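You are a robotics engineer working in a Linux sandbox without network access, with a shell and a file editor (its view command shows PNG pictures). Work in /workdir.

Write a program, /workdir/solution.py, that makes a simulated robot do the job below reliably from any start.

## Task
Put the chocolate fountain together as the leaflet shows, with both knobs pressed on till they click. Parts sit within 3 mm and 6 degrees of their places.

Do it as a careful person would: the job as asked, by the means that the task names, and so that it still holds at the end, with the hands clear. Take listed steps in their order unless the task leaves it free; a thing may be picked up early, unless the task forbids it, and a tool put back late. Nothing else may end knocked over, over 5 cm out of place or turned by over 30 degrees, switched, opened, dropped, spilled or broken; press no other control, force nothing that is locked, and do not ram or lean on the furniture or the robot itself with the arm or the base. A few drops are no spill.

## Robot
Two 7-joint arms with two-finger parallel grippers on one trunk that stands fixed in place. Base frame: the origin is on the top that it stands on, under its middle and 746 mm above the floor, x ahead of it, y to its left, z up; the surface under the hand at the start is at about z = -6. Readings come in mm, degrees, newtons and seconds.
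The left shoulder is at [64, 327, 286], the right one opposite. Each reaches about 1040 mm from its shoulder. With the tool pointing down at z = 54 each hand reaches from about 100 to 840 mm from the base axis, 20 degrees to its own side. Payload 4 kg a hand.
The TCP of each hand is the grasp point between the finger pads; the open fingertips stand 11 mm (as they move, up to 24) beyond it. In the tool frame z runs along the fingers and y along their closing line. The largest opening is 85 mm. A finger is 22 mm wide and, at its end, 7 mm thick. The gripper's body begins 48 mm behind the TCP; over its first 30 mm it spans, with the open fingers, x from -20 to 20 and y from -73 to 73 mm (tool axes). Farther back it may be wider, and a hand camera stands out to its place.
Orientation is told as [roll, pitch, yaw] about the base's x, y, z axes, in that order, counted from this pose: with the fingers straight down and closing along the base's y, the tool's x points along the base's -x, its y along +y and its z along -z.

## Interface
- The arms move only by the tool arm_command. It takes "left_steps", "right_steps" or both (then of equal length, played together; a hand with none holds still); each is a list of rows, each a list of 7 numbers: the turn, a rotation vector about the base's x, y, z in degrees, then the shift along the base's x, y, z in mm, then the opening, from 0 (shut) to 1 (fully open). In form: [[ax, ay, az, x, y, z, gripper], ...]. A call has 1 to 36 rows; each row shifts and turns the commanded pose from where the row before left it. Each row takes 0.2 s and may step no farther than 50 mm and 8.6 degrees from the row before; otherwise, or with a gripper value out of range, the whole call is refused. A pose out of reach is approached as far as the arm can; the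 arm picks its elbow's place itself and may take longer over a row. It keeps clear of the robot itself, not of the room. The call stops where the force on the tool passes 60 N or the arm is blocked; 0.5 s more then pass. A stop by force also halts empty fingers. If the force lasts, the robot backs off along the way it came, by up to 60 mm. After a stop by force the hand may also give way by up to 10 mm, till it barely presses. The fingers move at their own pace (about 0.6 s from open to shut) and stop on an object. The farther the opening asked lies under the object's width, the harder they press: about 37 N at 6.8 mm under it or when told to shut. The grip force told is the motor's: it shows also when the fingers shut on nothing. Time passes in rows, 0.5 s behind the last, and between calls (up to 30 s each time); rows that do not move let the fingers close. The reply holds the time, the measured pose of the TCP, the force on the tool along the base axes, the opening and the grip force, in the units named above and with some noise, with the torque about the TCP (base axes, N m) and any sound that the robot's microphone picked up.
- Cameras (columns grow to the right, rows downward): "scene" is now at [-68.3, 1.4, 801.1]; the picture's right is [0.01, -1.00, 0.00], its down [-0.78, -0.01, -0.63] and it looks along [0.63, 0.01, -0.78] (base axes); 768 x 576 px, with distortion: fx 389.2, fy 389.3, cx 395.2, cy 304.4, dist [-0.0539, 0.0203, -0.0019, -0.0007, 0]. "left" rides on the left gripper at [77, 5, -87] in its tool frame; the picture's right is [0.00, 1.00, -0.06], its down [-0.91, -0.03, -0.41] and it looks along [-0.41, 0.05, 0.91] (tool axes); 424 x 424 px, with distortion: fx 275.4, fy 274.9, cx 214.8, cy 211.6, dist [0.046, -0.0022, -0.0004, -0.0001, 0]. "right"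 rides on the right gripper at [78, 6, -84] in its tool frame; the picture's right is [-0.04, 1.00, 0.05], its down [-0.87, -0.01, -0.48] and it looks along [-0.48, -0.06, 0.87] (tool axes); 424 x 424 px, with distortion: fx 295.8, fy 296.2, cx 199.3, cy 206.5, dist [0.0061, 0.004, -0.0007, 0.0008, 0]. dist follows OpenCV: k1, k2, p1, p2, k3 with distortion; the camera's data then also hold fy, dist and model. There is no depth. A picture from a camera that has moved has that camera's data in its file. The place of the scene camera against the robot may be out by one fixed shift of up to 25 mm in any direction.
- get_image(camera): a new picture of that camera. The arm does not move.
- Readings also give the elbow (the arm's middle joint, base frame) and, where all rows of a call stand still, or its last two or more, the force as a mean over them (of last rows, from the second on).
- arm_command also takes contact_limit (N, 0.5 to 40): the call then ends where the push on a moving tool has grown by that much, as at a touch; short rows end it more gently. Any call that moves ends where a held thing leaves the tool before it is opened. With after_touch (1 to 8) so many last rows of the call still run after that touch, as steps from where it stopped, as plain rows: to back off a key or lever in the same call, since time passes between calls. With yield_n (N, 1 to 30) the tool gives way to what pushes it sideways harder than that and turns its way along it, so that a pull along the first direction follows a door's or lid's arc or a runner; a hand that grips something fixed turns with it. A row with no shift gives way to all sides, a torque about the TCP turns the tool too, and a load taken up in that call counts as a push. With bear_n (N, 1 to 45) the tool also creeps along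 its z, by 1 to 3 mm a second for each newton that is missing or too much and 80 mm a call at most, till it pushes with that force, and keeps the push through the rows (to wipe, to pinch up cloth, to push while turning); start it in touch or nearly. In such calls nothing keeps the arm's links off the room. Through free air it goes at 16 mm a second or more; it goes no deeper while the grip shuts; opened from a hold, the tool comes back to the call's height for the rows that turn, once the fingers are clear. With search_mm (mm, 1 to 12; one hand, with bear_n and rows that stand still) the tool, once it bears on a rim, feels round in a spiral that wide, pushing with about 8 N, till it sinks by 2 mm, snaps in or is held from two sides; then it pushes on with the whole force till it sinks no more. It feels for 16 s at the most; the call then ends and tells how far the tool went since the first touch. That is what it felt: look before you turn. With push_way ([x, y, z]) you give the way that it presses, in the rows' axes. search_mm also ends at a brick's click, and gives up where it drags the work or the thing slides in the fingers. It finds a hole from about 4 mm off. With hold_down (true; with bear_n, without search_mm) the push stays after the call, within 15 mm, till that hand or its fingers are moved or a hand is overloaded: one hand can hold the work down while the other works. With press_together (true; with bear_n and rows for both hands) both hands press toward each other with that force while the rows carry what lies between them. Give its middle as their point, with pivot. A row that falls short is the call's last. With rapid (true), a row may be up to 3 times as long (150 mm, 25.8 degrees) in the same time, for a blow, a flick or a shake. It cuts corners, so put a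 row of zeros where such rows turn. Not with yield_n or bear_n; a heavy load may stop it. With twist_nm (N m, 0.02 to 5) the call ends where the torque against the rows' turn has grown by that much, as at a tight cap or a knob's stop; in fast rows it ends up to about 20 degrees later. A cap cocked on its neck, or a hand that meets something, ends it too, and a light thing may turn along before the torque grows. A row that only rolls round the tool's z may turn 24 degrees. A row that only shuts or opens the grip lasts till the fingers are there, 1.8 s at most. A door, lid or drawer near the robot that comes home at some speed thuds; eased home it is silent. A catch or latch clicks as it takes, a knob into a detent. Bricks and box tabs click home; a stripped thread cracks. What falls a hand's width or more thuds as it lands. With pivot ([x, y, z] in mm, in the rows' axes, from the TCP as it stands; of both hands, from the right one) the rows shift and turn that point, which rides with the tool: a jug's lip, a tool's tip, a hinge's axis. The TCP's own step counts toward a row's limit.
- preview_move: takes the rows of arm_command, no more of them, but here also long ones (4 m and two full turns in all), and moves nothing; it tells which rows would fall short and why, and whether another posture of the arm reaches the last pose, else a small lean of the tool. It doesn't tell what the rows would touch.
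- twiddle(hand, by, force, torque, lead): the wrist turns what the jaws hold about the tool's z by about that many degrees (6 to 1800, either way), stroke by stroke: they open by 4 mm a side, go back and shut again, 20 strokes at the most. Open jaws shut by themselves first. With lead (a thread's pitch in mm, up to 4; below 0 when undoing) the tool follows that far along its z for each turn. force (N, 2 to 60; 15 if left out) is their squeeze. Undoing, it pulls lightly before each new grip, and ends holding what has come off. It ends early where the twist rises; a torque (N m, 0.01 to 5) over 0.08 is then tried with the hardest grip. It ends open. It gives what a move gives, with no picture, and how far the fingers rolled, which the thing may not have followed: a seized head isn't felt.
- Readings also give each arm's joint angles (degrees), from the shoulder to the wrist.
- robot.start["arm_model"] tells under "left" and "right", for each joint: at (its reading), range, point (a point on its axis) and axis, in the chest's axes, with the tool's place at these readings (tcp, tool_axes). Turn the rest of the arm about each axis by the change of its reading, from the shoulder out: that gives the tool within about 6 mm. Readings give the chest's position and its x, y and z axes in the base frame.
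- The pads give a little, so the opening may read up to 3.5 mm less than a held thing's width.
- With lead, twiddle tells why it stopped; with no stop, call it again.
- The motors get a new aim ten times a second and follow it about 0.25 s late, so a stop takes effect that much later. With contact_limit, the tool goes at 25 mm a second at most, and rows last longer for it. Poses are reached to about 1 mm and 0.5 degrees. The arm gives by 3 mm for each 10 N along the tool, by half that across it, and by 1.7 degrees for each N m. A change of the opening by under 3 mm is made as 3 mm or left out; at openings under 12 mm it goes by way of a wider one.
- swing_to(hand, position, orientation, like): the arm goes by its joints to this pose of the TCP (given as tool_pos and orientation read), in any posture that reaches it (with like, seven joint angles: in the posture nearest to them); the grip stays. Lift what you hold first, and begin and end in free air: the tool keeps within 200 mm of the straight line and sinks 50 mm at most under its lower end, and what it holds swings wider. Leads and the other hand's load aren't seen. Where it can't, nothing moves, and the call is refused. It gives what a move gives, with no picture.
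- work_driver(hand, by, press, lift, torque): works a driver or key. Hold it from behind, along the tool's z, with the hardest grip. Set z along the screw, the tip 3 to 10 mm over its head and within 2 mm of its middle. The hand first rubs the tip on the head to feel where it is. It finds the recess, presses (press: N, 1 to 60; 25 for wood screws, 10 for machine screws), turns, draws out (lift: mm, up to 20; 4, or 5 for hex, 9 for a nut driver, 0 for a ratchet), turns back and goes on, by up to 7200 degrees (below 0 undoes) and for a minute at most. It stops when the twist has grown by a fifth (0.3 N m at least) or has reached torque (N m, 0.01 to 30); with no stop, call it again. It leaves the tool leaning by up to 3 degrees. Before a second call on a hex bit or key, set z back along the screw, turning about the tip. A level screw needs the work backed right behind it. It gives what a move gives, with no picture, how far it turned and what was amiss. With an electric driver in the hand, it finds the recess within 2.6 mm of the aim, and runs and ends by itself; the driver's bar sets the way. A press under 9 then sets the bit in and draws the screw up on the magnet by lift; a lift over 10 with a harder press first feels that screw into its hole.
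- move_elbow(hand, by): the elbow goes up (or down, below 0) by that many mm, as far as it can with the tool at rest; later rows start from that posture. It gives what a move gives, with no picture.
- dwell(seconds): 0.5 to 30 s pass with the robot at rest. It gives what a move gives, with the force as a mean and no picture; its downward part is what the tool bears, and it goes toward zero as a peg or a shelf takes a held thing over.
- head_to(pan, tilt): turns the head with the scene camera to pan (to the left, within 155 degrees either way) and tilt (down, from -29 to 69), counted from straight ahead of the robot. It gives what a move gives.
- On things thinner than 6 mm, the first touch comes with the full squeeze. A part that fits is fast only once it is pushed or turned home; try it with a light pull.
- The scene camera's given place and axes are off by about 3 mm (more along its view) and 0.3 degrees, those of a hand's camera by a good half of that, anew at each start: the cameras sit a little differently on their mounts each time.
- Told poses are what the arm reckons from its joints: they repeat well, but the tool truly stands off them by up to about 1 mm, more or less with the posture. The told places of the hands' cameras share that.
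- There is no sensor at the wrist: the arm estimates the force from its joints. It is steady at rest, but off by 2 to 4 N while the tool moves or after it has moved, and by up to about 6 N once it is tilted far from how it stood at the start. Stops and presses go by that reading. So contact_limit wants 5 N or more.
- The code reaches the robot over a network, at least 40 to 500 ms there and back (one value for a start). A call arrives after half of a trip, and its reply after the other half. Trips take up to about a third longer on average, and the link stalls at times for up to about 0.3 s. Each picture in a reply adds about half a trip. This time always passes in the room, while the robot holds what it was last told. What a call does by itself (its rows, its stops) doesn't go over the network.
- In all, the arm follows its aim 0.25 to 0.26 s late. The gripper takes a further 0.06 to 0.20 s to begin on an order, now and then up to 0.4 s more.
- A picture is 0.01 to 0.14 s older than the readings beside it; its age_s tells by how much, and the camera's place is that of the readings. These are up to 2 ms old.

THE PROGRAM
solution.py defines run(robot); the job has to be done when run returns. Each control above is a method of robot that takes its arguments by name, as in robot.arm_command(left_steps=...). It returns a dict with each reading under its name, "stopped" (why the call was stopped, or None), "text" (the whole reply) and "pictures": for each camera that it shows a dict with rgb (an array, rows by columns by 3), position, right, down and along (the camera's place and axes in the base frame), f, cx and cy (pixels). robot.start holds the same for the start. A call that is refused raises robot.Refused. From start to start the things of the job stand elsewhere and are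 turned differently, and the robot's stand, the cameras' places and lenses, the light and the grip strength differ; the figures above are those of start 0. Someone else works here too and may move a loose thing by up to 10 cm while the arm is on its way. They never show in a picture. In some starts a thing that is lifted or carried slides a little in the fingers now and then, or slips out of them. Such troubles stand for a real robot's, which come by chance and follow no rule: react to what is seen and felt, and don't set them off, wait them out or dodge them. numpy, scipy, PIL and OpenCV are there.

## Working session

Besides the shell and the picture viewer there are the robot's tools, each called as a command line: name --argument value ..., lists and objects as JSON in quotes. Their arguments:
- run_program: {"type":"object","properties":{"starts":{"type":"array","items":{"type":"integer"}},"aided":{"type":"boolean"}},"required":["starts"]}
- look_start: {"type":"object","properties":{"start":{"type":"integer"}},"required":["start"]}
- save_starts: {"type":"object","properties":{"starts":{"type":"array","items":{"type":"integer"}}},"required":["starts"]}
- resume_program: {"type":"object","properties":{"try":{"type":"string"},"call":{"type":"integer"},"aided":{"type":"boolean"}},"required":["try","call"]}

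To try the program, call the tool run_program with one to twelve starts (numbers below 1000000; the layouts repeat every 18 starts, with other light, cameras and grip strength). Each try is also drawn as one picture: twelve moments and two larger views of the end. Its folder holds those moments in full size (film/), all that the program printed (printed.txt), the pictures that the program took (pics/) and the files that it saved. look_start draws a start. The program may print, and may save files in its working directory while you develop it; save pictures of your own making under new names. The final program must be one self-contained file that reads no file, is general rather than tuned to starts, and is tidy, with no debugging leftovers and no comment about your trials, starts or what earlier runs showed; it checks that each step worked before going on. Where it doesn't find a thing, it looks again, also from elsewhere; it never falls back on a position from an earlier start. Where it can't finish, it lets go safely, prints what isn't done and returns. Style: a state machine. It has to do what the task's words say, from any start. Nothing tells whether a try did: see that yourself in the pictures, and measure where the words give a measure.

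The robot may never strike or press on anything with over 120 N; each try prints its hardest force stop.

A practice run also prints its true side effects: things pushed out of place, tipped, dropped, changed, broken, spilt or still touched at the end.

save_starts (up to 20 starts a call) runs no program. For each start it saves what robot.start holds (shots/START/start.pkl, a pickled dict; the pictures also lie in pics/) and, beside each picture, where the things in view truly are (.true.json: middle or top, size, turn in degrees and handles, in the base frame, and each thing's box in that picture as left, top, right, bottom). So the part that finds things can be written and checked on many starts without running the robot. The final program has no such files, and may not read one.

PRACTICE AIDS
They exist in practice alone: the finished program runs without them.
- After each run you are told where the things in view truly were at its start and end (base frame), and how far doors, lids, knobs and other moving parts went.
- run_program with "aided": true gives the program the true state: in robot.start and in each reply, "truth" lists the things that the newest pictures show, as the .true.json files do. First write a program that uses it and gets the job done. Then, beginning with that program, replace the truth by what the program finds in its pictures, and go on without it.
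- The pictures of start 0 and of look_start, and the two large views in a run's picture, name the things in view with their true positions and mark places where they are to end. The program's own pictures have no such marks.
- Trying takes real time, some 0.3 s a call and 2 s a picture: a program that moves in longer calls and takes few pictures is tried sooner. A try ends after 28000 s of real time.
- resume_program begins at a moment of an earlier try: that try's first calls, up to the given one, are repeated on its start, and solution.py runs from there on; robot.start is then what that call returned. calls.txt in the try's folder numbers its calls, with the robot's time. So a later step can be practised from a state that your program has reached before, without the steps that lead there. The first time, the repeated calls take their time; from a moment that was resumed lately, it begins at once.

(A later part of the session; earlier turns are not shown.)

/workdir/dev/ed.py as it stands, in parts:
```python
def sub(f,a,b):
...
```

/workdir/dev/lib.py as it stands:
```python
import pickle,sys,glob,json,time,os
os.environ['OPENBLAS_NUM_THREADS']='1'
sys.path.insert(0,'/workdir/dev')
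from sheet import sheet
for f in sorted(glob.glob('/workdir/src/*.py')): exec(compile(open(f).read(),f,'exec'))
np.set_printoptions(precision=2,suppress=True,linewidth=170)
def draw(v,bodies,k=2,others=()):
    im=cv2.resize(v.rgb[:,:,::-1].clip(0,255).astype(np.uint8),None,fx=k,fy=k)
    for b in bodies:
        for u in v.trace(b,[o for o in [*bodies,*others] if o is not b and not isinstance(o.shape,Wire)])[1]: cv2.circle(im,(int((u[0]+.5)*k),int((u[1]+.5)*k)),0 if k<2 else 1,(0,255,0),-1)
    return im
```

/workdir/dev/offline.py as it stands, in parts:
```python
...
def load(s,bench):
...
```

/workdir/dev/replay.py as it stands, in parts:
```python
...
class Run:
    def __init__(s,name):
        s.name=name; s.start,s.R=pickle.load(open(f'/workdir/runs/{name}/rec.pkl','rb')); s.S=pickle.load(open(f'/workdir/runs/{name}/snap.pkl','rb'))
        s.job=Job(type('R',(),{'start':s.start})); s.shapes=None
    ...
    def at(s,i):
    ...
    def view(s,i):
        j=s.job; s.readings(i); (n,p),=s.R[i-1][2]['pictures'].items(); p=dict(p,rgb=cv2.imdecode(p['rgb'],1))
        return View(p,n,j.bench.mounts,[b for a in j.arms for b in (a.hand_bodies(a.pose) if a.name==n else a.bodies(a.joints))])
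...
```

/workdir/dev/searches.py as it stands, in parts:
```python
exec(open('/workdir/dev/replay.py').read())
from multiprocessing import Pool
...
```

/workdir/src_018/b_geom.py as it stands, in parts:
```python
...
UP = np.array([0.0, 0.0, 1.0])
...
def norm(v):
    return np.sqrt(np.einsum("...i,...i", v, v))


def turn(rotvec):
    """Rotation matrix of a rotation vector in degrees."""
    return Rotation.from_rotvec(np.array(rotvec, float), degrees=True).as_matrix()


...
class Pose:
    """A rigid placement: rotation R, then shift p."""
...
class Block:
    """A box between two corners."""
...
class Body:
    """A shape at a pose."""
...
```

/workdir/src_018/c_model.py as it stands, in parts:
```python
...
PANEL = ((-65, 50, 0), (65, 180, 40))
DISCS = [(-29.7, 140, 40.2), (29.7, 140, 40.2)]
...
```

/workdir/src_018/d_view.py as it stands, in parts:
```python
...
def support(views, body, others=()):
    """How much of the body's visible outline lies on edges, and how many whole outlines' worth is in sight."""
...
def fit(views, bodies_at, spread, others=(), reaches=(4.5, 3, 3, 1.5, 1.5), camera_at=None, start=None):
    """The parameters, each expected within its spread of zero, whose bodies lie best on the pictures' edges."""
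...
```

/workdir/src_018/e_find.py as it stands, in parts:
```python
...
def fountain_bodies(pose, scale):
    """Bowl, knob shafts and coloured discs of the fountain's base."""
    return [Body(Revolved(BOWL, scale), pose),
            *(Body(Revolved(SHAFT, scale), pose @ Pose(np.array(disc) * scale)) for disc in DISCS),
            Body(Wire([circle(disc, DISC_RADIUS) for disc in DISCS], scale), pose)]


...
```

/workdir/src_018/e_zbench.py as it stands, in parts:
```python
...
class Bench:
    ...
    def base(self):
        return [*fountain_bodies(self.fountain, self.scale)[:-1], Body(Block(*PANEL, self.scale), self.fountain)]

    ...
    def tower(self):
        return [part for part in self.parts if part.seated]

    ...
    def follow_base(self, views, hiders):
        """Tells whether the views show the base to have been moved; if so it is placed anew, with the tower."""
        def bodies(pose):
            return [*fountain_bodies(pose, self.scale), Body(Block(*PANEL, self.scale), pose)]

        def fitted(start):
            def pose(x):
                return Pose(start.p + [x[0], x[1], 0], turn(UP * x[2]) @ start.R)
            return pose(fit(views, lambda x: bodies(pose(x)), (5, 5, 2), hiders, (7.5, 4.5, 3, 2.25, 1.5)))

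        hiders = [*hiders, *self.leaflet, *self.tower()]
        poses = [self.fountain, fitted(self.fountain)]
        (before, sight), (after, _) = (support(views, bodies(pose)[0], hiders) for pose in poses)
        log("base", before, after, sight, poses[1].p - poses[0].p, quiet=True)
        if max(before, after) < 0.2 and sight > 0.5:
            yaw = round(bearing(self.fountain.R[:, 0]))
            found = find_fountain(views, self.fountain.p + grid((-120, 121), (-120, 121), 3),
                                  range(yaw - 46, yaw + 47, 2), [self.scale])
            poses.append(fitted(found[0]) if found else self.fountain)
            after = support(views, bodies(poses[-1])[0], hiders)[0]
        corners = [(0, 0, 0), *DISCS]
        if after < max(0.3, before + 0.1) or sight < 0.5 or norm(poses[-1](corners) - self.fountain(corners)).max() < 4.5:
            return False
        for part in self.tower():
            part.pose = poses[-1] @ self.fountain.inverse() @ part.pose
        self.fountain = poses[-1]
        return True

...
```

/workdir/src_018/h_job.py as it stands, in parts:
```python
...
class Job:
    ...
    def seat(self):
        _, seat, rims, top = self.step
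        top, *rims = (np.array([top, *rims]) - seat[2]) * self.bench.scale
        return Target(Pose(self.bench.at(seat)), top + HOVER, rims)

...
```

View /workdir/pics/a.png

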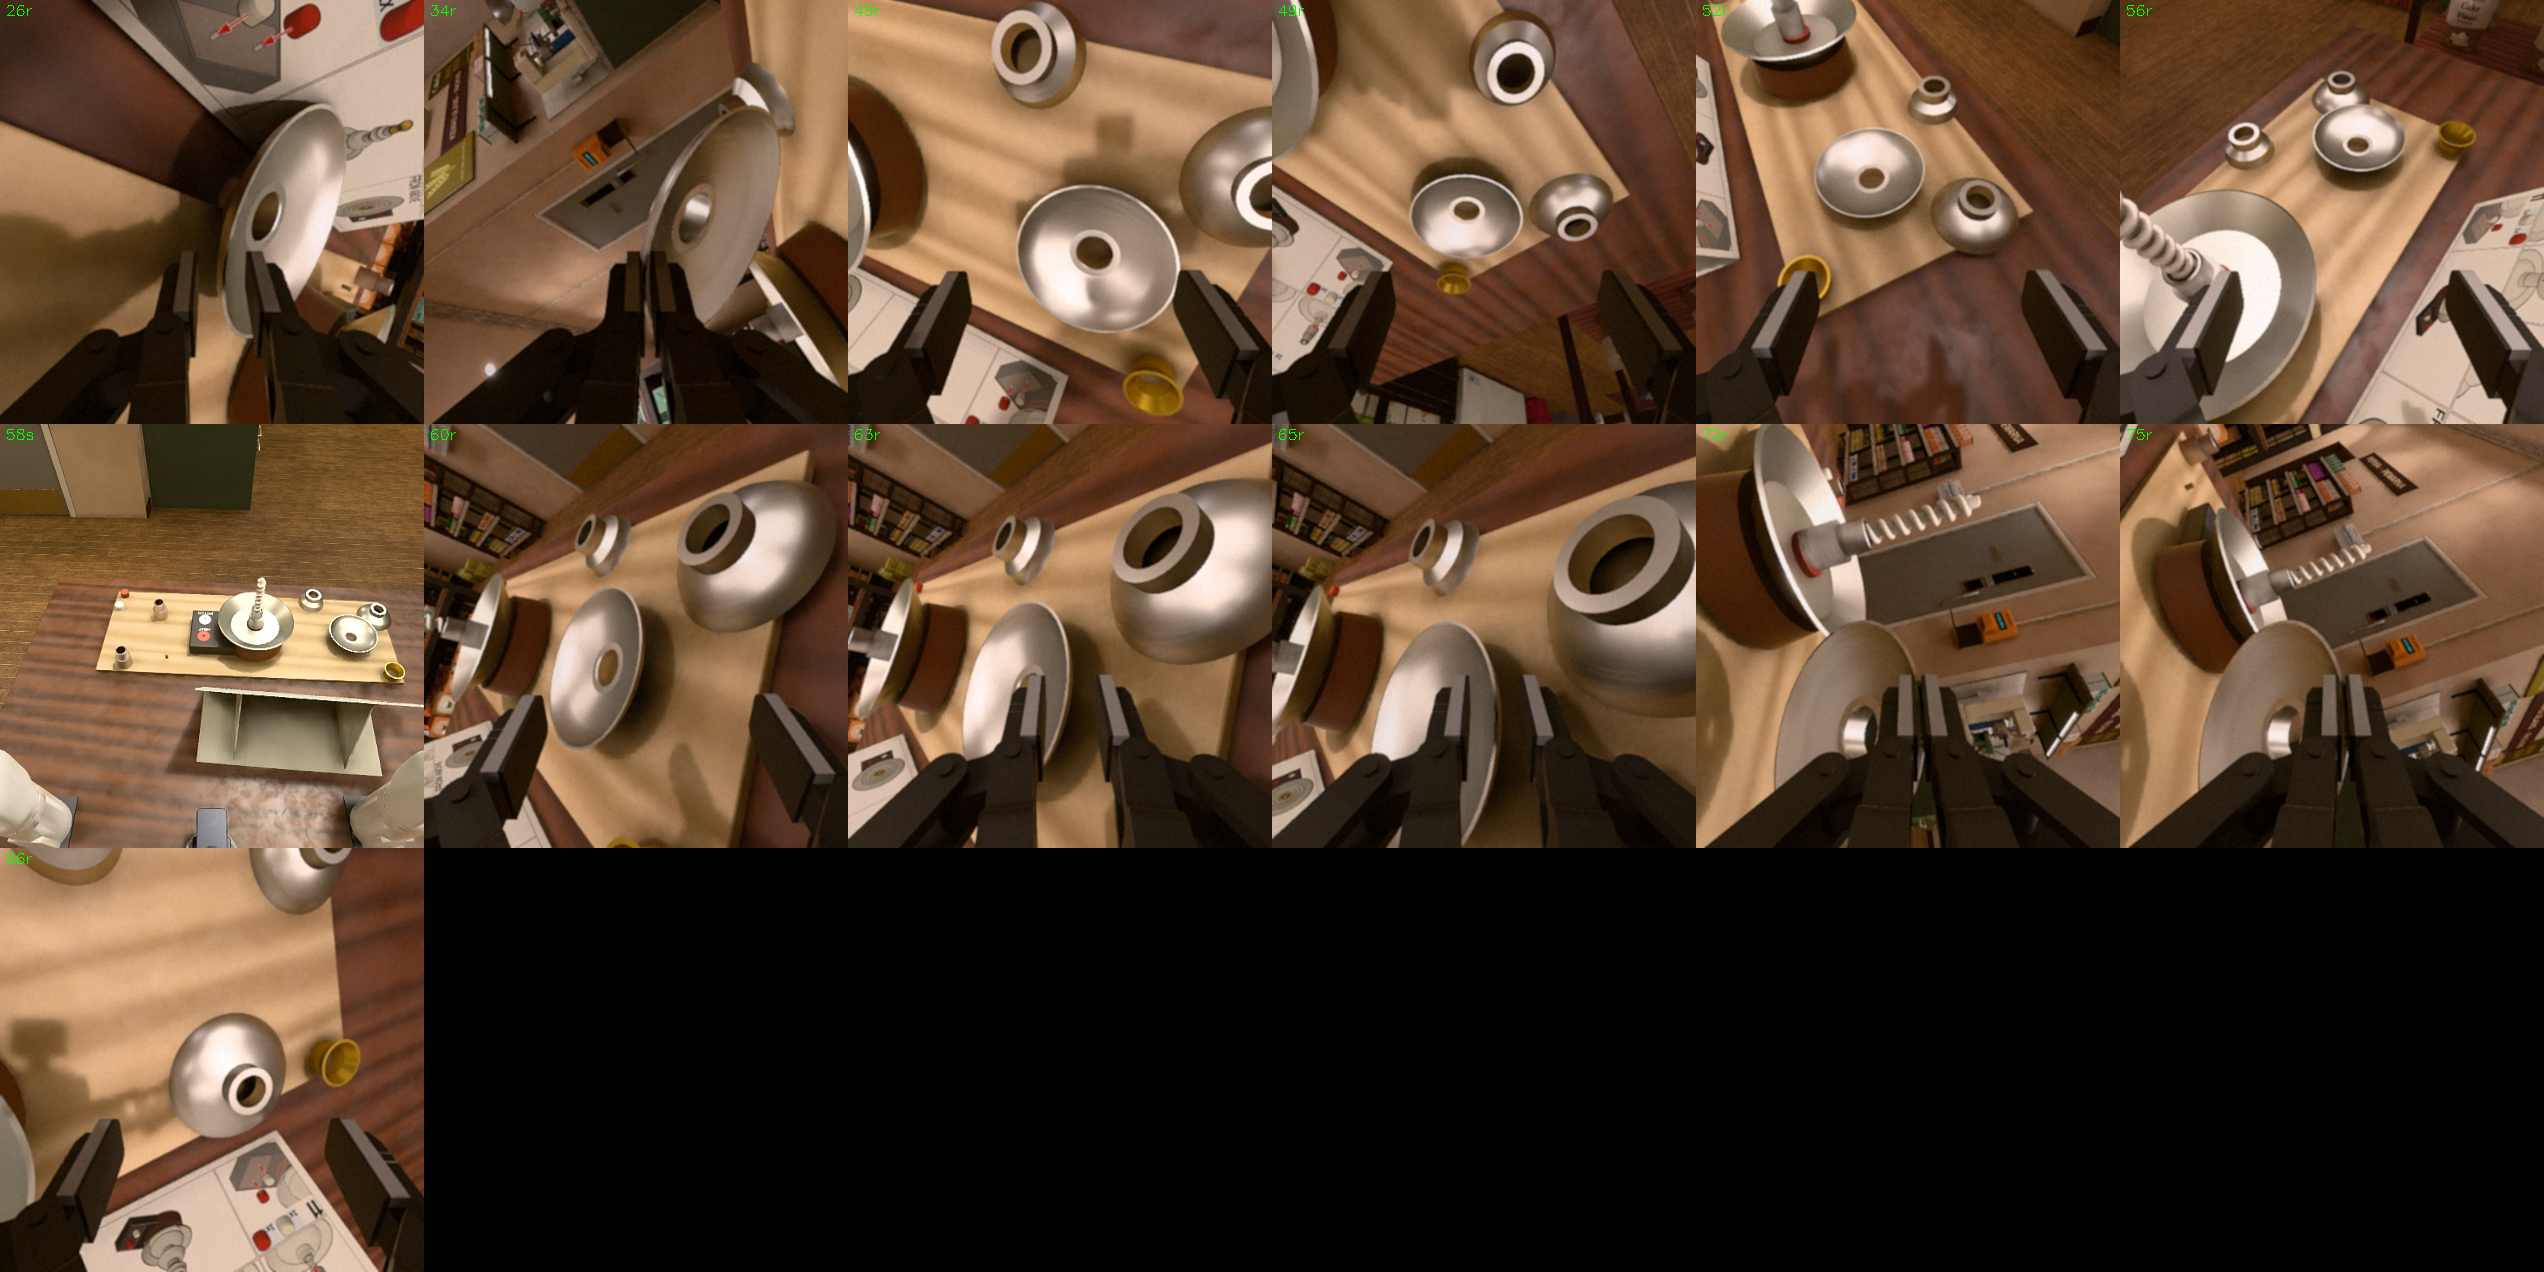

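```bash
cd /workdir; cat > dev/basemoves.py <<'EOF'
import pickle,glob,os,numpy as np
from multiprocessing import Pool
def one(d):
    try: start,R=pickle.load(open(d+'/rec.pkl','rb'))
    except Exception as e: return None
    seen=[]
    for i,(k,g,r) in enumerate(R,1):
        for t in (r.get('truth') or []) if isinstance(r,dict) else []:
            if 'base' in t['name']:
                key=(tuple(t['centre']),t.get('yaw'))
                if not seen or seen[-1][1]!=key: seen.append((i,key))
    return os.path.basename(d),seen
with Pool(2) as p:
    out=[o for o in p.map(one,sorted(glob.glob('/workdir/runs/*'))) if o]
print(len(out),'runs')
for n,s in out:
    if len(s)>1: print(n,s[:6])
EOF
python3 dev/basemoves.py
cat > dev/basecheck.py <<'EOF'
exec(open('/workdir/dev/replay.py').read())
from multiprocessing import Pool
OUT=[]
def log(*a,quiet=False): OUT.append(a)
def one(name):
    r=Run(name); res=[]
    for l in open(f'/workdir/runs/{name}/log.txt'):
        if not l.startswith('q') or '] base ' not in l: continue
        i=int(l[2:l.index(']')])
        if i not in r.S or r.S[i]['state'] not in('align','verify'): continue
        own=[i-1,i] if i-1 in r.S else [i]
        j=r.at(i); vs=[r.view(n) for n in own]; b=j.bench
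        hid=[j.arm.held] if j.arm.load else [Body(j.part.shape,j.seat.pose)]
        def bodies(pose): return [*fountain_bodies(pose,b.scale),Body(Block(*PANEL,b.scale),pose)]
        hid+=b.leaflet+b.tower(); s=b.fountain
        pose=lambda x: Pose(s.p+[x[0],x[1],0],turn(UP*x[2])@s.R)
        x=fit(vs,lambda x:bodies(pose(x)),(5,5,2),hid,(7.5,4.5,3,2.25,1.5))
        (be,si),(af,_)=(support(vs,bodies(p)[0],hid) for p in (s,pose(x)))
        c=[(0,0,0),*DISCS]
        res.append((name,i,len(vs),be,af,si,norm(x[:2]),x[2],norm(pose(x)(c)-s(c)).max()))
    return res
names=[os.path.basename(d) for g in sys.argv[1:] for d in sorted(glob.glob('/workdir/runs/'+g))]
with Pool(2) as p: res=sum(p.map(one,names,1),[])
pickle.dump(res,open('/tmp/base.pkl','wb'))
a=np.array([r[2:] for r in res]); print(len(a)); print(np.percentile(np.abs(a),[50,90,99,100],axis=0))
for r in sorted(res,key=lambda r:-r[-1])[:25]: print(r[:3],np.round(r[3:],2))
EOF
time python3 dev/basecheck.py '015*' '016*' '018*'
```

```text
52 runs
011_start11 [(1, ((575.0, -48.0, 55.0), 89.0)), (89, ((576.0, -48.0, 55.0), 89.0)), (91, ((575.0, -48.0, 55.0), 89.0))]
011_start7 [(1, ((529.0, 35.0, 55.0), 85.0)), (96, ((529.0, 34.0, 55.0), 85.0))]
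012_start54 [(1, ((509.0, 41.0, 52.0), 96.0)), (915, ((509.0, 41.0, 52.0), 95.0)), (924, ((509.0, 41.0, 52.0), 96.0)), (941, ((509.0, 41.0, 52.0), 95.0)), (957, ((509.0, 41.0, 52.0), 96.0)), (1003, ((509.0, 41.0, 52.0), 95.0))]
013_start59 [(1, ((569.0, 59.0, 47.0), 90.0)), (567, ((569.0, 58.0, 47.0), 90.0))]
013_start61 [(1, ((529.0, 35.0, 55.0), 85.0)), (520, ((529.0, 34.0, 55.0), 85.0))]
013_start64 [(1, ((533.0, -82.0, 53.0), 87.0)), (576, ((533.0, -81.0, 53.0), 87.0)), (683, ((533.0, -82.0, 53.0), 87.0))]
013_start65 [(1, ((575.0, -48.0, 55.0), 89.0)), (509, ((576.0, -48.0, 55.0), 89.0))]
015_start59 [(1, ((569.0, 59.0, 47.0), 90.0)), (457, ((569.0, 58.0, 47.0), 90.0))]
015_start66 [(1, ((592.0, -26.0, 52.0), 85.0)), (460, ((593.0, -26.0, 52.0), 85.0))]
015_start69 [(1, ((564.0, -11.0, 54.0), 83.0)), (450, ((564.0, -10.0, 54.0), 83.0))]
015_start71 [(1, ((585.0, -85.0, 48.0), 89.0)), (448, ((584.0, -85.0, 48.0), 89.0))]
016_start73 [(1, ((546.0, -107.0, 50.0), 87.0)), (605, ((547.0, -107.0, 50.0), 87.0))]
016_start77 [(1, ((569.0, 59.0, 47.0), 90.0)), (543, ((569.0, 58.0, 47.0), 90.0))]
017_start80 [(1, ((531.0, 59.0, 57.0), 93.0)), (638, ((532.0, 59.0, 57.0), 93.0))]multiprocessing.pool.RemoteTraceback: 
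"""
Traceback (most recent call last):
  File "/workdir/src/f_arm.py", line 33, in call
    reply = getattr(self.robot, control)(**arguments)
            ~~~~~~~^^^^^^^^^^^^^^^^^^^^^
AttributeError: type object 'R' has no attribute 'get_image'

During handling of the above exception, another exception occurred:

Traceback (most recent call last):
  File "/workdir/dev/basecheck.py", line 6, in one
    r=Run(name); res=[]
  File "<string>", line 10, in __init__
  File "/workdir/src/h_job.py", line 13, in __init__
    self.arms = [Arm(self.link, name) for name in ("left", "right")]
                 ~~~^^^^^^^^^^^^^^^^^
  File "/workdir/src/f_arm.py", line 55, in __init__
    picture = link.readings["pictures"].get(name) or link.call("get_image", camera=name)["pictures"][name]
                                                     ~~~~~~~~~^^^^^^^^^^^^^^^^^^^^^^^^^^
  File "/workdir/src/f_arm.py", line 34, in call
    except self.robot.Refused as refusal:
           ^^^^^^^^^^^^^^^^^^
AttributeError: type object 'R' has no attribute 'Refused'
"""

The above exception was the direct cause of the following exception:

Traceback (most recent call last):
  File "/workdir/dev/basecheck.py", line 23, in <module>
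    with Pool(2) as p: res=sum(p.map(one,names,1),[])
                               ~~~~~^^^^^^^^^^^^^
AttributeError: type object 'R' has no attribute 'Refused'

real	0m50.250s
user	1m38.064s
sys	0m0.684s
```

```bash
cd /workdir; time python3 dev/basecheck.py '015*' '016*'
```

```text
595
[[2.   0.57 0.6  0.83 0.53 0.17 0.78]
 [2.   0.67 0.7  1.47 1.36 0.5  1.61]
 [2.   0.73 0.76 1.8  2.04 0.85 2.64]
 [2.   0.79 0.79 1.83 4.42 1.19 4.42]]
('016_start75', 927, 1) [ 0.    0.    0.    4.42 -0.28  4.42]
('015_start58', 187, 2) [ 0.51  0.62  0.84  2.   -0.83  4.05]
('015_start66', 197, 2) [ 0.44  0.58  0.47  2.79 -0.17  3.  ]
('015_start66', 193, 2) [ 0.44  0.56  0.47  2.72 -0.19  2.95]
('015_start58', 264, 2) [0.32 0.56 0.69 2.75 0.52 2.75]
('015_start68', 272, 2) [0.4  0.4  0.9  0.84 1.19 2.66]
('015_start71', 308, 2) [ 0.47  0.56  0.23  1.51 -0.46  2.64]
('015_start58', 221, 2) [0.61 0.62 0.83 0.69 0.76 2.59]
('015_start71', 318, 2) [ 0.54  0.55  0.31  0.46 -0.85  2.58]
('015_start58', 225, 2) [0.61 0.63 0.88 0.65 0.75 2.52]
('015_start58', 160, 2) [0.66 0.68 0.88 0.36 0.88 2.5 ]
('015_start68', 481, 2) [0.33 0.22 0.38 2.48 0.34 2.48]
('015_start71', 302, 2) [ 0.49  0.58  0.26  1.62 -0.34  2.48]
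('015_start71', 298, 2) [ 0.49  0.58  0.26  1.8  -0.26  2.44]
('015_start67', 212, 2) [0.49 0.64 0.91 1.58 0.5  2.44]
('015_start67', 222, 2) [0.5  0.64 1.   1.53 0.53 2.43]
('015_start58', 231, 2) [0.6  0.61 0.88 0.45 0.79 2.43]
('015_start67', 216, 2) [0.51 0.65 0.94 1.52 0.47 2.33]
('015_start69', 144, 2) [0.59 0.61 0.62 0.88 0.82 2.32]
('015_start68', 305, 2) [ 0.47  0.52  0.9   1.02 -0.51  2.27]
('015_start67', 283, 2) [ 0.51  0.59  1.13  1.5  -0.66  2.26]
('015_start68', 301, 2) [ 0.49  0.51  0.67  0.53 -0.7   2.26]
('015_start68', 262, 2) [0.37 0.47 0.78 1.7  0.21 2.23]
('015_start68', 266, 2) [0.39 0.47 0.84 1.43 0.31 2.19]
('016_start78', 272, 2) [ 0.65  0.7   0.64  0.97 -0.8   2.18]
real	0m51.688s
user	1m40.945s
sys	0m0.836s
```

```bash
cd /workdir; python3 - <<'EOF'
exec(open('/workdir/dev/ed.py').read())
sub('z','''        if after < max(0.3, before + 0.1) or sight < 0.5 or norm(poses[-1](corners) - self.fountain(corners)).max() < 4.5:
''','''        moved = norm(poses[-1](corners) - self.fountain(corners)).max()
        if after < max(0.3, before + 0.1) or sight < 0.5 or moved < max(4.5, 14 / len(views)):
''')
EOF
grep -n "moved < max" -B4 -A4 src/e_zbench.py; cat src/*.py dev/debug.py > solution.py; python3 -c "import ast;ast.parse(open('solution.py').read())"
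```

```text
152-            poses.append(fitted(found[0]) if found else self.fountain)
153-            after = support(views, bodies(poses[-1])[0], hiders)[0]
154-        corners = [(0, 0, 0), *DISCS]
155-        moved = norm(poses[-1](corners) - self.fountain(corners)).max()
156:        if after < max(0.3, before + 0.1) or sight < 0.5 or moved < max(4.5, 14 / len(views)):
157-            return False
158-        for part in self.tower():
159-            part.pose = poses[-1] @ self.fountain.inverse() @ part.pose
160-        self.fountain = poses[-1]
```

run_program --starts '[85,86,87,88,89,90,91,92,93,94,95,96]' --aided true

```text
start 85: the program ran to its end; ended at 1138 s after 572 calls; force stops 0; side effects: none; picture: runs/019_start85/film.png
truly, at the start (base frame, mm): seal ring middle [708.0, 244.0, 10.0]; auger middle [492.0, 142.0, 80.0], turned 1.0 degrees; tower tube middle [615.0, 250.0, 35.0], turned -93.0 degrees; large fountain tier middle [552.0, -239.0, 24.0], turned -24.0 degrees; tower tube middle [610.0, 346.0, 35.0], turned -39.0 degrees; medium fountain tier middle [733.0, -351.0, 24.0], turned -176.0 degrees; tower tube middle [673.0, 346.0, 35.0], turned -144.0 degrees; small fountain tier middle [751.0, -224.0, 24.0], turned -161.0 degrees; fountain crown middle [565.0, -377.0, 19.0], turned -112.0 degrees; heat knob middle [541.0, 319.0, 15.0], turned 129.0 degrees; motor knob middle [574.0, 283.0, 15.0], turned -54.0 degrees; chocolate fountain leaflet middle [302.0, 10.0, 121.0], turned 97.0 degrees; chocolate fountain base middle [589.0, -20.0, 49.0], turned 93.0 degrees; fountain work board middle [609.0, -44.0, 7.0], turned 93.0 degrees
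truly, at the end (base frame, mm): large fountain tier middle [592.0, -54.0, 102.0], turned -34.0 degrees; medium fountain tier middle [591.0, -54.0, 152.0], turned -146.0 degrees; tower tube middle [592.0, -55.0, 199.0], turned -150.0 degrees; small fountain tier middle [592.0, -54.0, 202.0], turned -141.0 degrees; fountain crown middle [592.0, -54.0, 233.0], turned -85.0 degrees; heat knob middle [556.0, 74.0, 53.0], turned 100.0 degrees; motor knob middle [612.0, 77.0, 53.0], turned -74.0 degrees
The fountain is put together, and both knobs have clicked.

start 86: the program ran to its end; ended at 1157 s after 520 calls; force stops 0; side effects: none; picture: runs/019_start86/film.png
truly, at the start (base frame, mm): seal ring middle [780.0, 9.0, 7.0]; auger middle [566.0, 162.0, 81.0], turned 139.0 degrees; tower tube middle [679.0, -105.0, 34.0], turned 178.0 degrees; large fountain tier middle [343.0, -154.0, 23.0], turned -35.0 degrees; tower tube middle [702.0, 306.0, 34.0], turned 36.0 degrees; medium fountain tier middle [347.0, -414.0, 23.0], turned -160.0 degrees; tower tube middle [730.0, 236.0, 34.0], turned -14.0 degrees; small fountain tier middle [577.0, -275.0, 19.0], turned -106.0 degrees; fountain crown middle [428.0, -295.0, 18.0], turned 62.0 degrees; heat knob middle [822.0, 140.0, 13.0], turned 124.0 degrees; motor knob middle [545.0, 171.0, 13.0], turned 19.0 degrees; chocolate fountain leaflet middle [341.0, 165.0, 128.0], turned 58.0 degrees; chocolate fountain base middle [532.0, -37.0, 49.0], turned 52.0 degrees; fountain work board middle [531.0, -69.0, 6.0], turned 52.0 degrees
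truly, at the end (base frame, mm): large fountain tier middle [510.0, -66.0, 103.0], turned -25.0 degrees; tower tube middle [510.0, -66.0, 202.0], turned -5.0 degrees; medium fountain tier middle [511.0, -65.0, 154.0], turned -60.0 degrees; small fountain tier middle [510.0, -65.0, 206.0], turned -76.0 degrees; fountain crown middle [510.0, -65.0, 237.0], turned 92.0 degrees; heat knob middle [571.0, 58.0, 52.0], turned 113.0 degrees; motor knob middle [616.0, 22.0, 52.0], turned 15.0 degrees; chocolate fountain leaflet middle [341.0, 165.0, 128.0], turned 58.0 degrees
The fountain is put together, and both knobs have clicked.

start 87: the program ran to its end; ended at 944 s after 460 calls; force stops 0; side effects: none; picture: runs/019_start87/film.png
truly, at the start (base frame, mm): seal ring middle [688.0, 214.0, 12.0]; auger middle [505.0, 228.0, 87.0], turned -25.0 degrees; tower tube middle [818.0, 275.0, 15.0], turned 90.0 degrees; large fountain tier middle [520.0, -251.0, 27.0], turned -106.0 degrees; tower tube middle [600.0, 216.0, 39.0], turned 6.0 degrees; medium fountain tier middle [663.0, -403.0, 27.0], turned 31.0 degrees; tower tube middle [612.0, 297.0, 39.0], turned 162.0 degrees; small fountain tier middle [687.0, -277.0, 27.0], turned -138.0 degrees; fountain crown middle [415.0, -282.0, 22.0], turned -127.0 degrees; heat knob middle [497.0, 350.0, 17.0], turned -162.0 degrees; motor knob middle [692.0, -133.0, 17.0], turned 1.0 degrees; chocolate fountain leaflet middle [319.0, 9.0, 120.0], turned 84.0 degrees; chocolate fountain base middle [564.0, -10.0, 54.0], turned 83.0 degrees; fountain work board middle [580.0, -40.0, 10.0], turned 83.0 degrees
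truly, at the end (base frame, mm): seal ring middle [557.0, -47.0, 72.0]; tower tube middle [560.0, -47.0, 213.0], turned 13.0 degrees; large fountain tier middle [560.0, -47.0, 110.0], turned -107.0 degrees; tower tube middle [560.0, -48.0, 160.0], turned 6.0 degrees; medium fountain tier middle [560.0, -48.0, 164.0], turned 81.0 degrees; small fountain tier middle [560.0, -47.0, 217.0], turned -119.0 degrees; fountain crown middle [560.0, -47.0, 250.0], turned -17.0 degrees; heat knob middle [547.0, 94.0, 58.0], turned 168.0 degrees; motor knob middle [606.0, 87.0, 58.0], turned 21.0 degrees
The fountain is put together, and both knobs have clicked.

start 88: the program ran to its end; ended at 1100 s after 490 calls; force stops 0; side effects: none; picture: runs/019_start88/film.png
truly, at the start (base frame, mm): seal ring middle [677.0, 219.0, 14.0]; auger middle [516.0, 124.0, 85.0], turned -160.0 degrees; tower tube middle [575.0, 264.0, 40.0], turned 45.0 degrees; large fountain tier middle [522.0, -300.0, 29.0], turned 150.0 degrees; tower tube middle [529.0, 178.0, 40.0], turned 73.0 degrees; medium fountain tier middle [603.0, -491.0, 29.0], turned -49.0 degrees; tower tube middle [853.0, 180.0, 17.0], turned -81.0 degrees; small fountain tier middle [755.0, -365.0, 24.0], turned -125.0 degrees; fountain crown middle [631.0, -338.0, 24.0], turned -57.0 degrees; motor knob middle [756.0, 315.0, 6.0], turned -101.0 degrees; chocolate fountain leaflet middle [330.0, -127.0, 128.0], turned 90.0 degrees; chocolate fountain base middle [600.0, -73.0, 54.0], turned 84.0 degrees; fountain work board middle [616.0, -100.0, 12.0], turned 84.0 degrees
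truly, at the end (base frame, mm): large fountain tier middle [597.0, -108.0, 106.0], turned 150.0 degrees; medium fountain tier middle [597.0, -108.0, 157.0], turned -33.0 degrees; tower tube middle [597.0, -107.0, 203.0], turned 101.0 degrees; small fountain tier middle [598.0, -108.0, 207.0], turned -96.0 degrees; fountain crown middle [597.0, -107.0, 237.0], turned -37.0 degrees; heat knob middle [582.0, 25.0, 57.0], turned 26.0 degrees; motor knob middle [638.0, 19.0, 57.0], turned -130.0 degrees; chocolate fountain leaflet middle [330.0, -127.0, 128.0], turned 90.0 degrees
The fountain is put together, and both knobs have clicked.

start 89: the program ran to its end; ended at 1217 s after 533 calls; force stops 0; side effects: none; picture: runs/019_start89/film.png
truly, at the start (base frame, mm): seal ring middle [559.0, 146.0, 8.0]; auger middle [520.0, 81.0, 79.0], turned -89.0 degrees; tower tube middle [600.0, 246.0, 34.0], turned 146.0 degrees; large fountain tier middle [543.0, -358.0, 22.0], turned 20.0 degrees; tower tube middle [802.0, 46.0, 10.0], turned -85.0 degrees; medium fountain tier middle [729.0, -420.0, 22.0], turned -156.0 degrees; tower tube middle [522.0, 283.0, 34.0], turned -157.0 degrees; small fountain tier middle [707.0, -285.0, 22.0], turned -39.0 degrees; fountain crown middle [559.0, -529.0, 4.0], turned 8.0 degrees; motor knob middle [608.0, 300.0, 0.0], turned -98.0 degrees; chocolate fountain leaflet middle [301.0, -93.0, 117.0], turned 94.0 degrees; chocolate fountain base middle [585.0, -85.0, 48.0], turned 89.0 degrees; fountain work board middle [603.0, -112.0, 6.0], turned 89.0 degrees
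truly, at the end (base frame, mm): large fountain tier middle [583.0, -120.0, 100.0], turned 31.0 degrees; tower tube middle [583.0, -120.0, 198.0], turned -114.0 degrees; medium fountain tier middle [584.0, -120.0, 151.0], turned -124.0 degrees; small fountain tier middle [583.0, -120.0, 202.0], turned -18.0 degrees; fountain crown middle [584.0, -120.0, 232.0], turned 60.0 degrees; heat knob middle [555.0, 11.0, 51.0], turned 123.0 degrees; motor knob middle [611.0, 11.0, 51.0], turned -128.0 degrees
The fountain is put together, and both knobs have clicked.

start 90: the program ran to its end; ended at 1177 s after 521 calls; force stops 0; side effects: none; picture: runs/019_start90/film.png
truly, at the start (base frame, mm): seal ring middle [382.0, 368.0, 11.0]; auger middle [397.0, 221.0, 84.0], turned -156.0 degrees; tower tube middle [709.0, 238.0, 13.0], turned 91.0 degrees; large fountain tier middle [469.0, -183.0, 26.0], turned -5.0 degrees; tower tube middle [621.0, 152.0, 38.0], turned -125.0 degrees; medium fountain tier middle [644.0, -343.0, 26.0], turned 8.0 degrees; tower tube middle [562.0, 247.0, 38.0], turned 163.0 degrees; small fountain tier middle [668.0, -207.0, 26.0], turned -100.0 degrees; fountain crown middle [445.0, -362.0, 20.0], turned -30.0 degrees; heat knob middle [649.0, -20.0, 16.0], turned 80.0 degrees; motor knob middle [474.0, 351.0, 16.0], turned -122.0 degrees; chocolate fountain base middle [509.0, 41.0, 52.0], turned 96.0 degrees; chocolate fountain leaflet middle [238.0, 35.0, 131.0], turned 95.0 degrees; fountain work board middle [531.0, 16.0, 8.0], turned 96.0 degrees
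truly, at the end (base frame, mm): tower tube middle [513.0, 4.0, 208.0], turned 75.0 degrees; large fountain tier middle [512.0, 5.0, 107.0], turned -15.0 degrees; medium fountain tier middle [512.0, 4.0, 159.0], turned 38.0 degrees; small fountain tier middle [513.0, 5.0, 212.0], turned -82.0 degrees; fountain crown middle [512.0, 4.0, 244.0], turned 10.0 degrees; heat knob middle [470.0, 138.0, 56.0], turned 71.0 degrees; motor knob middle [529.0, 143.0, 56.0], turned -143.0 degrees
The fountain is put together, and both knobs have clicked.

start 91: the program ran to its end; ended at 1062 s after 488 calls; force stops 0; side effects: none; picture: runs/019_start91/film.png
truly, at the start (base frame, mm): seal ring middle [600.0, 251.0, 8.0]; auger middle [479.0, 111.0, 82.0], turned 85.0 degrees; tower tube middle [711.0, 34.0, 35.0], turned 64.0 degrees; large fountain tier middle [485.0, -364.0, 23.0], turned -148.0 degrees; tower tube middle [761.0, -106.0, 11.0], turned -90.0 degrees; medium fountain tier middle [663.0, -444.0, 23.0], turned -46.0 degrees; tower tube middle [390.0, 169.0, 11.0], turned -98.0 degrees; small fountain tier middle [701.0, -236.0, 23.0], turned -119.0 degrees; fountain crown middle [488.0, -485.0, 18.0], turned -8.0 degrees; heat knob middle [711.0, 200.0, 14.0], turned -20.0 degrees; motor knob middle [696.0, 256.0, 14.0], turned 87.0 degrees; chocolate fountain base middle [546.0, -107.0, 50.0], turned 87.0 degrees; chocolate fountain leaflet middle [267.0, -161.0, 120.0], turned 89.0 degrees; fountain work board middle [564.0, -134.0, 6.0], turned 87.0 degrees
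truly, at the end (base frame, mm): large fountain tier middle [544.0, -143.0, 104.0], turned -149.0 degrees; tower tube middle [545.0, -144.0, 205.0], turned -95.0 degrees; medium fountain tier middle [545.0, -143.0, 157.0], turned -8.0 degrees; small fountain tier middle [545.0, -144.0, 209.0], turned -108.0 degrees; fountain crown middle [545.0, -143.0, 241.0], turned 31.0 degrees; heat knob middle [523.0, -6.0, 53.0], turned -40.0 degrees; motor knob middle [581.0, -9.0, 53.0], turned 58.0 degrees; chocolate fountain leaflet middle [267.0, -161.0, 120.0], turned 89.0 degrees
The fountain is put together, and both knobs have clicked.

start 92: the program ran to its end; ended at 880 s after 450 calls; force stops 0; side effects: none; picture: runs/019_start92/film.png
truly, at the start (base frame, mm): seal ring middle [683.0, 378.0, 9.0]; auger middle [431.0, 199.0, 84.0], turned -170.0 degrees; tower tube middle [690.0, 97.0, 36.0], turned -100.0 degrees; large fountain tier middle [473.0, -247.0, 25.0], turned -52.0 degrees; tower tube middle [428.0, 345.0, 36.0], turned 89.0 degrees; medium fountain tier middle [650.0, -342.0, 25.0], turned -122.0 degrees; tower tube middle [596.0, 250.0, 36.0], turned -177.0 degrees; small fountain tier middle [721.0, -205.0, 20.0], turned -153.0 degrees; fountain crown middle [432.0, -407.0, 19.0], turned 99.0 degrees; heat knob middle [491.0, 316.0, 15.0], turned -28.0 degrees; motor knob middle [612.0, 395.0, 15.0], turned -133.0 degrees; chocolate fountain leaflet middle [257.0, -18.0, 125.0], turned 86.0 degrees; chocolate fountain base middle [529.0, 12.0, 51.0], turned 90.0 degrees; fountain work board middle [549.0, -15.0, 7.0], turned 90.0 degrees
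truly, at the end (base frame, mm): large fountain tier middle [529.0, -25.0, 107.0], turned -51.0 degrees; tower tube middle [529.0, -25.0, 210.0], turned -32.0 degrees; medium fountain tier middle [530.0, -25.0, 161.0], turned -82.0 degrees; small fountain tier middle [530.0, -25.0, 214.0], turned -124.0 degrees; fountain crown middle [529.0, -25.0, 247.0], turned 148.0 degrees; heat knob middle [498.0, 114.0, 55.0], turned -48.0 degrees; motor knob middle [558.0, 115.0, 55.0], turned -162.0 degrees
The fountain is put together, and both knobs have clicked.

start 93: the program ran to its end; ended at 940 s after 472 calls; force stops 0; side effects: none; picture: runs/019_start93/film.png
truly, at the start (base frame, mm): seal ring middle [494.0, 375.0, 12.0]; auger middle [426.0, 208.0, 84.0], turned 150.0 degrees; tower tube middle [737.0, 339.0, 14.0], turned 78.0 degrees; large fountain tier middle [555.0, -208.0, 26.0], turned -7.0 degrees; tower tube middle [656.0, 109.0, 38.0], turned 95.0 degrees; medium fountain tier middle [568.0, -373.0, 26.0], turned 154.0 degrees; tower tube middle [413.0, 283.0, 38.0], turned 164.0 degrees; small fountain tier middle [665.0, -13.0, 26.0], turned 3.0 degrees; fountain crown middle [385.0, -383.0, 21.0], turned -104.0 degrees; heat knob middle [560.0, 182.0, 17.0], turned -175.0 degrees; motor knob middle [560.0, 382.0, 17.0], turned 31.0 degrees; chocolate fountain leaflet middle [237.0, 29.0, 132.0], turned 95.0 degrees; chocolate fountain base middle [511.0, 19.0, 52.0], turned 88.0 degrees; fountain work board middle [529.0, -8.0, 9.0], turned 88.0 degrees
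truly, at the end (base frame, mm): tower tube middle [511.0, -17.0, 205.0], turned -94.0 degrees; large fountain tier middle [511.0, -17.0, 106.0], turned -7.0 degrees; medium fountain tier middle [512.0, -16.0, 157.0], turned 173.0 degrees; small fountain tier middle [511.0, -17.0, 209.0], turned 13.0 degrees; fountain crown middle [511.0, -17.0, 240.0], turned -13.0 degrees; heat knob middle [485.0, 118.0, 55.0], turned 174.0 degrees; motor knob middle [542.0, 116.0, 55.0], turned 2.0 degrees
The fountain is put together, and both knobs have clicked.

start 94: the program ran to its end; ended at 982 s after 466 calls; force stops 0; side effects: none; picture: runs/019_start94/film.png
truly, at the start (base frame, mm): seal ring middle [553.0, 387.0, 12.0]; auger middle [523.0, 196.0, 88.0], turned -26.0 degrees; tower tube middle [636.0, 201.0, 40.0], turned 5.0 degrees; large fountain tier middle [528.0, -230.0, 28.0], turned 54.0 degrees; tower tube middle [514.0, 279.0, 40.0], turned 22.0 degrees; medium fountain tier middle [728.0, -197.0, 28.0], turned -106.0 degrees; tower tube middle [746.0, 128.0, 40.0], turned -40.0 degrees; small fountain tier middle [753.0, -49.0, 28.0], turned 63.0 degrees; fountain crown middle [476.0, -352.0, 22.0], turned 45.0 degrees; heat knob middle [740.0, 298.0, 18.0], turned -148.0 degrees; motor knob middle [606.0, 307.0, 18.0], turned 167.0 degrees; chocolate fountain leaflet middle [317.0, -2.0, 121.0], turned 95.0 degrees; chocolate fountain base middle [591.0, 13.0, 55.0], turned 89.0 degrees; fountain work board middle [611.0, -15.0, 10.0], turned 89.0 degrees
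truly, at the end (base frame, mm): large fountain tier middle [591.0, -25.0, 110.0], turned 54.0 degrees; tower tube middle [591.0, -24.0, 214.0], turned -84.0 degrees; medium fountain tier middle [591.0, -24.0, 164.0], turned -95.0 degrees; small fountain tier middle [591.0, -24.0, 218.0], turned 73.0 degrees; fountain crown middle [591.0, -24.0, 250.0], turned 154.0 degrees; heat knob middle [564.0, 116.0, 58.0], turned -168.0 degrees; motor knob middle [623.0, 115.0, 58.0], turned 148.0 degrees
The fountain is put together, and both knobs have clicked.

start 95: the program ran to its end; ended at 1344 s after 537 calls; force stops 0; side effects: none; picture: runs/019_start95/film.png
truly, at the start (base frame, mm): seal ring middle [654.0, 306.0, 7.0]; auger middle [470.0, 243.0, 77.0], turned 115.0 degrees; tower tube middle [748.0, 423.0, 20.0], turned 143.0 degrees; large fountain tier middle [496.0, -326.0, 22.0], turned -44.0 degrees; tower tube middle [387.0, 309.0, 9.0], turned 96.0 degrees; medium fountain tier middle [655.0, -347.0, 22.0], turned 164.0 degrees; tower tube middle [600.0, 340.0, 33.0], turned -162.0 degrees; small fountain tier middle [718.0, -65.0, 22.0], turned 129.0 degrees; fountain crown middle [744.0, -191.0, 10.0], turned 150.0 degrees; heat knob middle [605.0, 278.0, 12.0], turned 175.0 degrees; motor knob middle [640.0, 439.0, -1.0], turned -142.0 degrees; chocolate fountain leaflet middle [315.0, 3.0, 128.0], turned 87.0 degrees; chocolate fountain base middle [569.0, 58.0, 47.0], turned 90.0 degrees; fountain work board middle [587.0, 33.0, 5.0], turned 90.0 degrees
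truly, at the end (base frame, mm): auger middle [569.0, 24.0, 148.0], turned 101.0 degrees; large fountain tier middle [569.0, 23.0, 99.0], turned 13.0 degrees; tower tube middle [197.0, 380.0, 10.0], turned -44.0 degrees; medium fountain tier middle [569.0, 23.0, 149.0], turned -175.0 degrees; tower tube middle [569.0, 23.0, 145.0], turned 147.0 degrees; small fountain tier middle [718.0, -65.0, 22.0], turned 129.0 degrees; fountain crown middle [744.0, -191.0, 10.0], turned 150.0 degrees; heat knob middle [605.0, 278.0, 12.0], turned 175.0 degrees; motor knob middle [640.0, 439.0, -1.0], turned -142.0 degrees
Not done: tube, small tier, crown, heat knob, motor knob (the tube is nowhere to be seen, or cannot be taken).

start 96: the program ran to its end; ended at 979 s after 459 calls; force stops 0; side effects: none; picture: runs/019_start96/film.png
truly, at the start (base frame, mm): seal ring middle [692.0, 170.0, 13.0]; auger middle [449.0, 192.0, 84.0], turned -100.0 degrees; tower tube middle [423.0, 256.0, 39.0], turned -82.0 degrees; large fountain tier middle [498.0, -223.0, 28.0], turned -62.0 degrees; tower tube middle [692.0, 58.0, 39.0], turned 156.0 degrees; medium fountain tier middle [673.0, -333.0, 28.0], turned 164.0 degrees; tower tube middle [472.0, 333.0, 39.0], turned -66.0 degrees; small fountain tier middle [697.0, -226.0, 28.0], turned 148.0 degrees; fountain crown middle [503.0, -364.0, 23.0], turned 8.0 degrees; heat knob middle [546.0, 251.0, 18.0], turned 144.0 degrees; motor knob middle [417.0, 361.0, 18.0], turned 87.0 degrees; chocolate fountain leaflet middle [244.0, 38.0, 134.0], turned 84.0 degrees; chocolate fountain base middle [541.0, 15.0, 53.0], turned 91.0 degrees; fountain work board middle [560.0, -10.0, 11.0], turned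 91.0 degrees
truly, at the end (base frame, mm): tower tube middle [541.0, -20.0, 202.0], turned -110.0 degrees; large fountain tier middle [542.0, -20.0, 105.0], turned -72.0 degrees; medium fountain tier middle [542.0, -21.0, 155.0], turned -156.0 degrees; small fountain tier middle [541.0, -21.0, 205.0], turned 165.0 degrees; fountain crown middle [542.0, -21.0, 236.0], turned 52.0 degrees; heat knob middle [511.0, 110.0, 56.0], turned 123.0 degrees; motor knob middle [567.0, 111.0, 56.0], turned 58.0 degrees
The fountain is put together, and both knobs have clicked.
```

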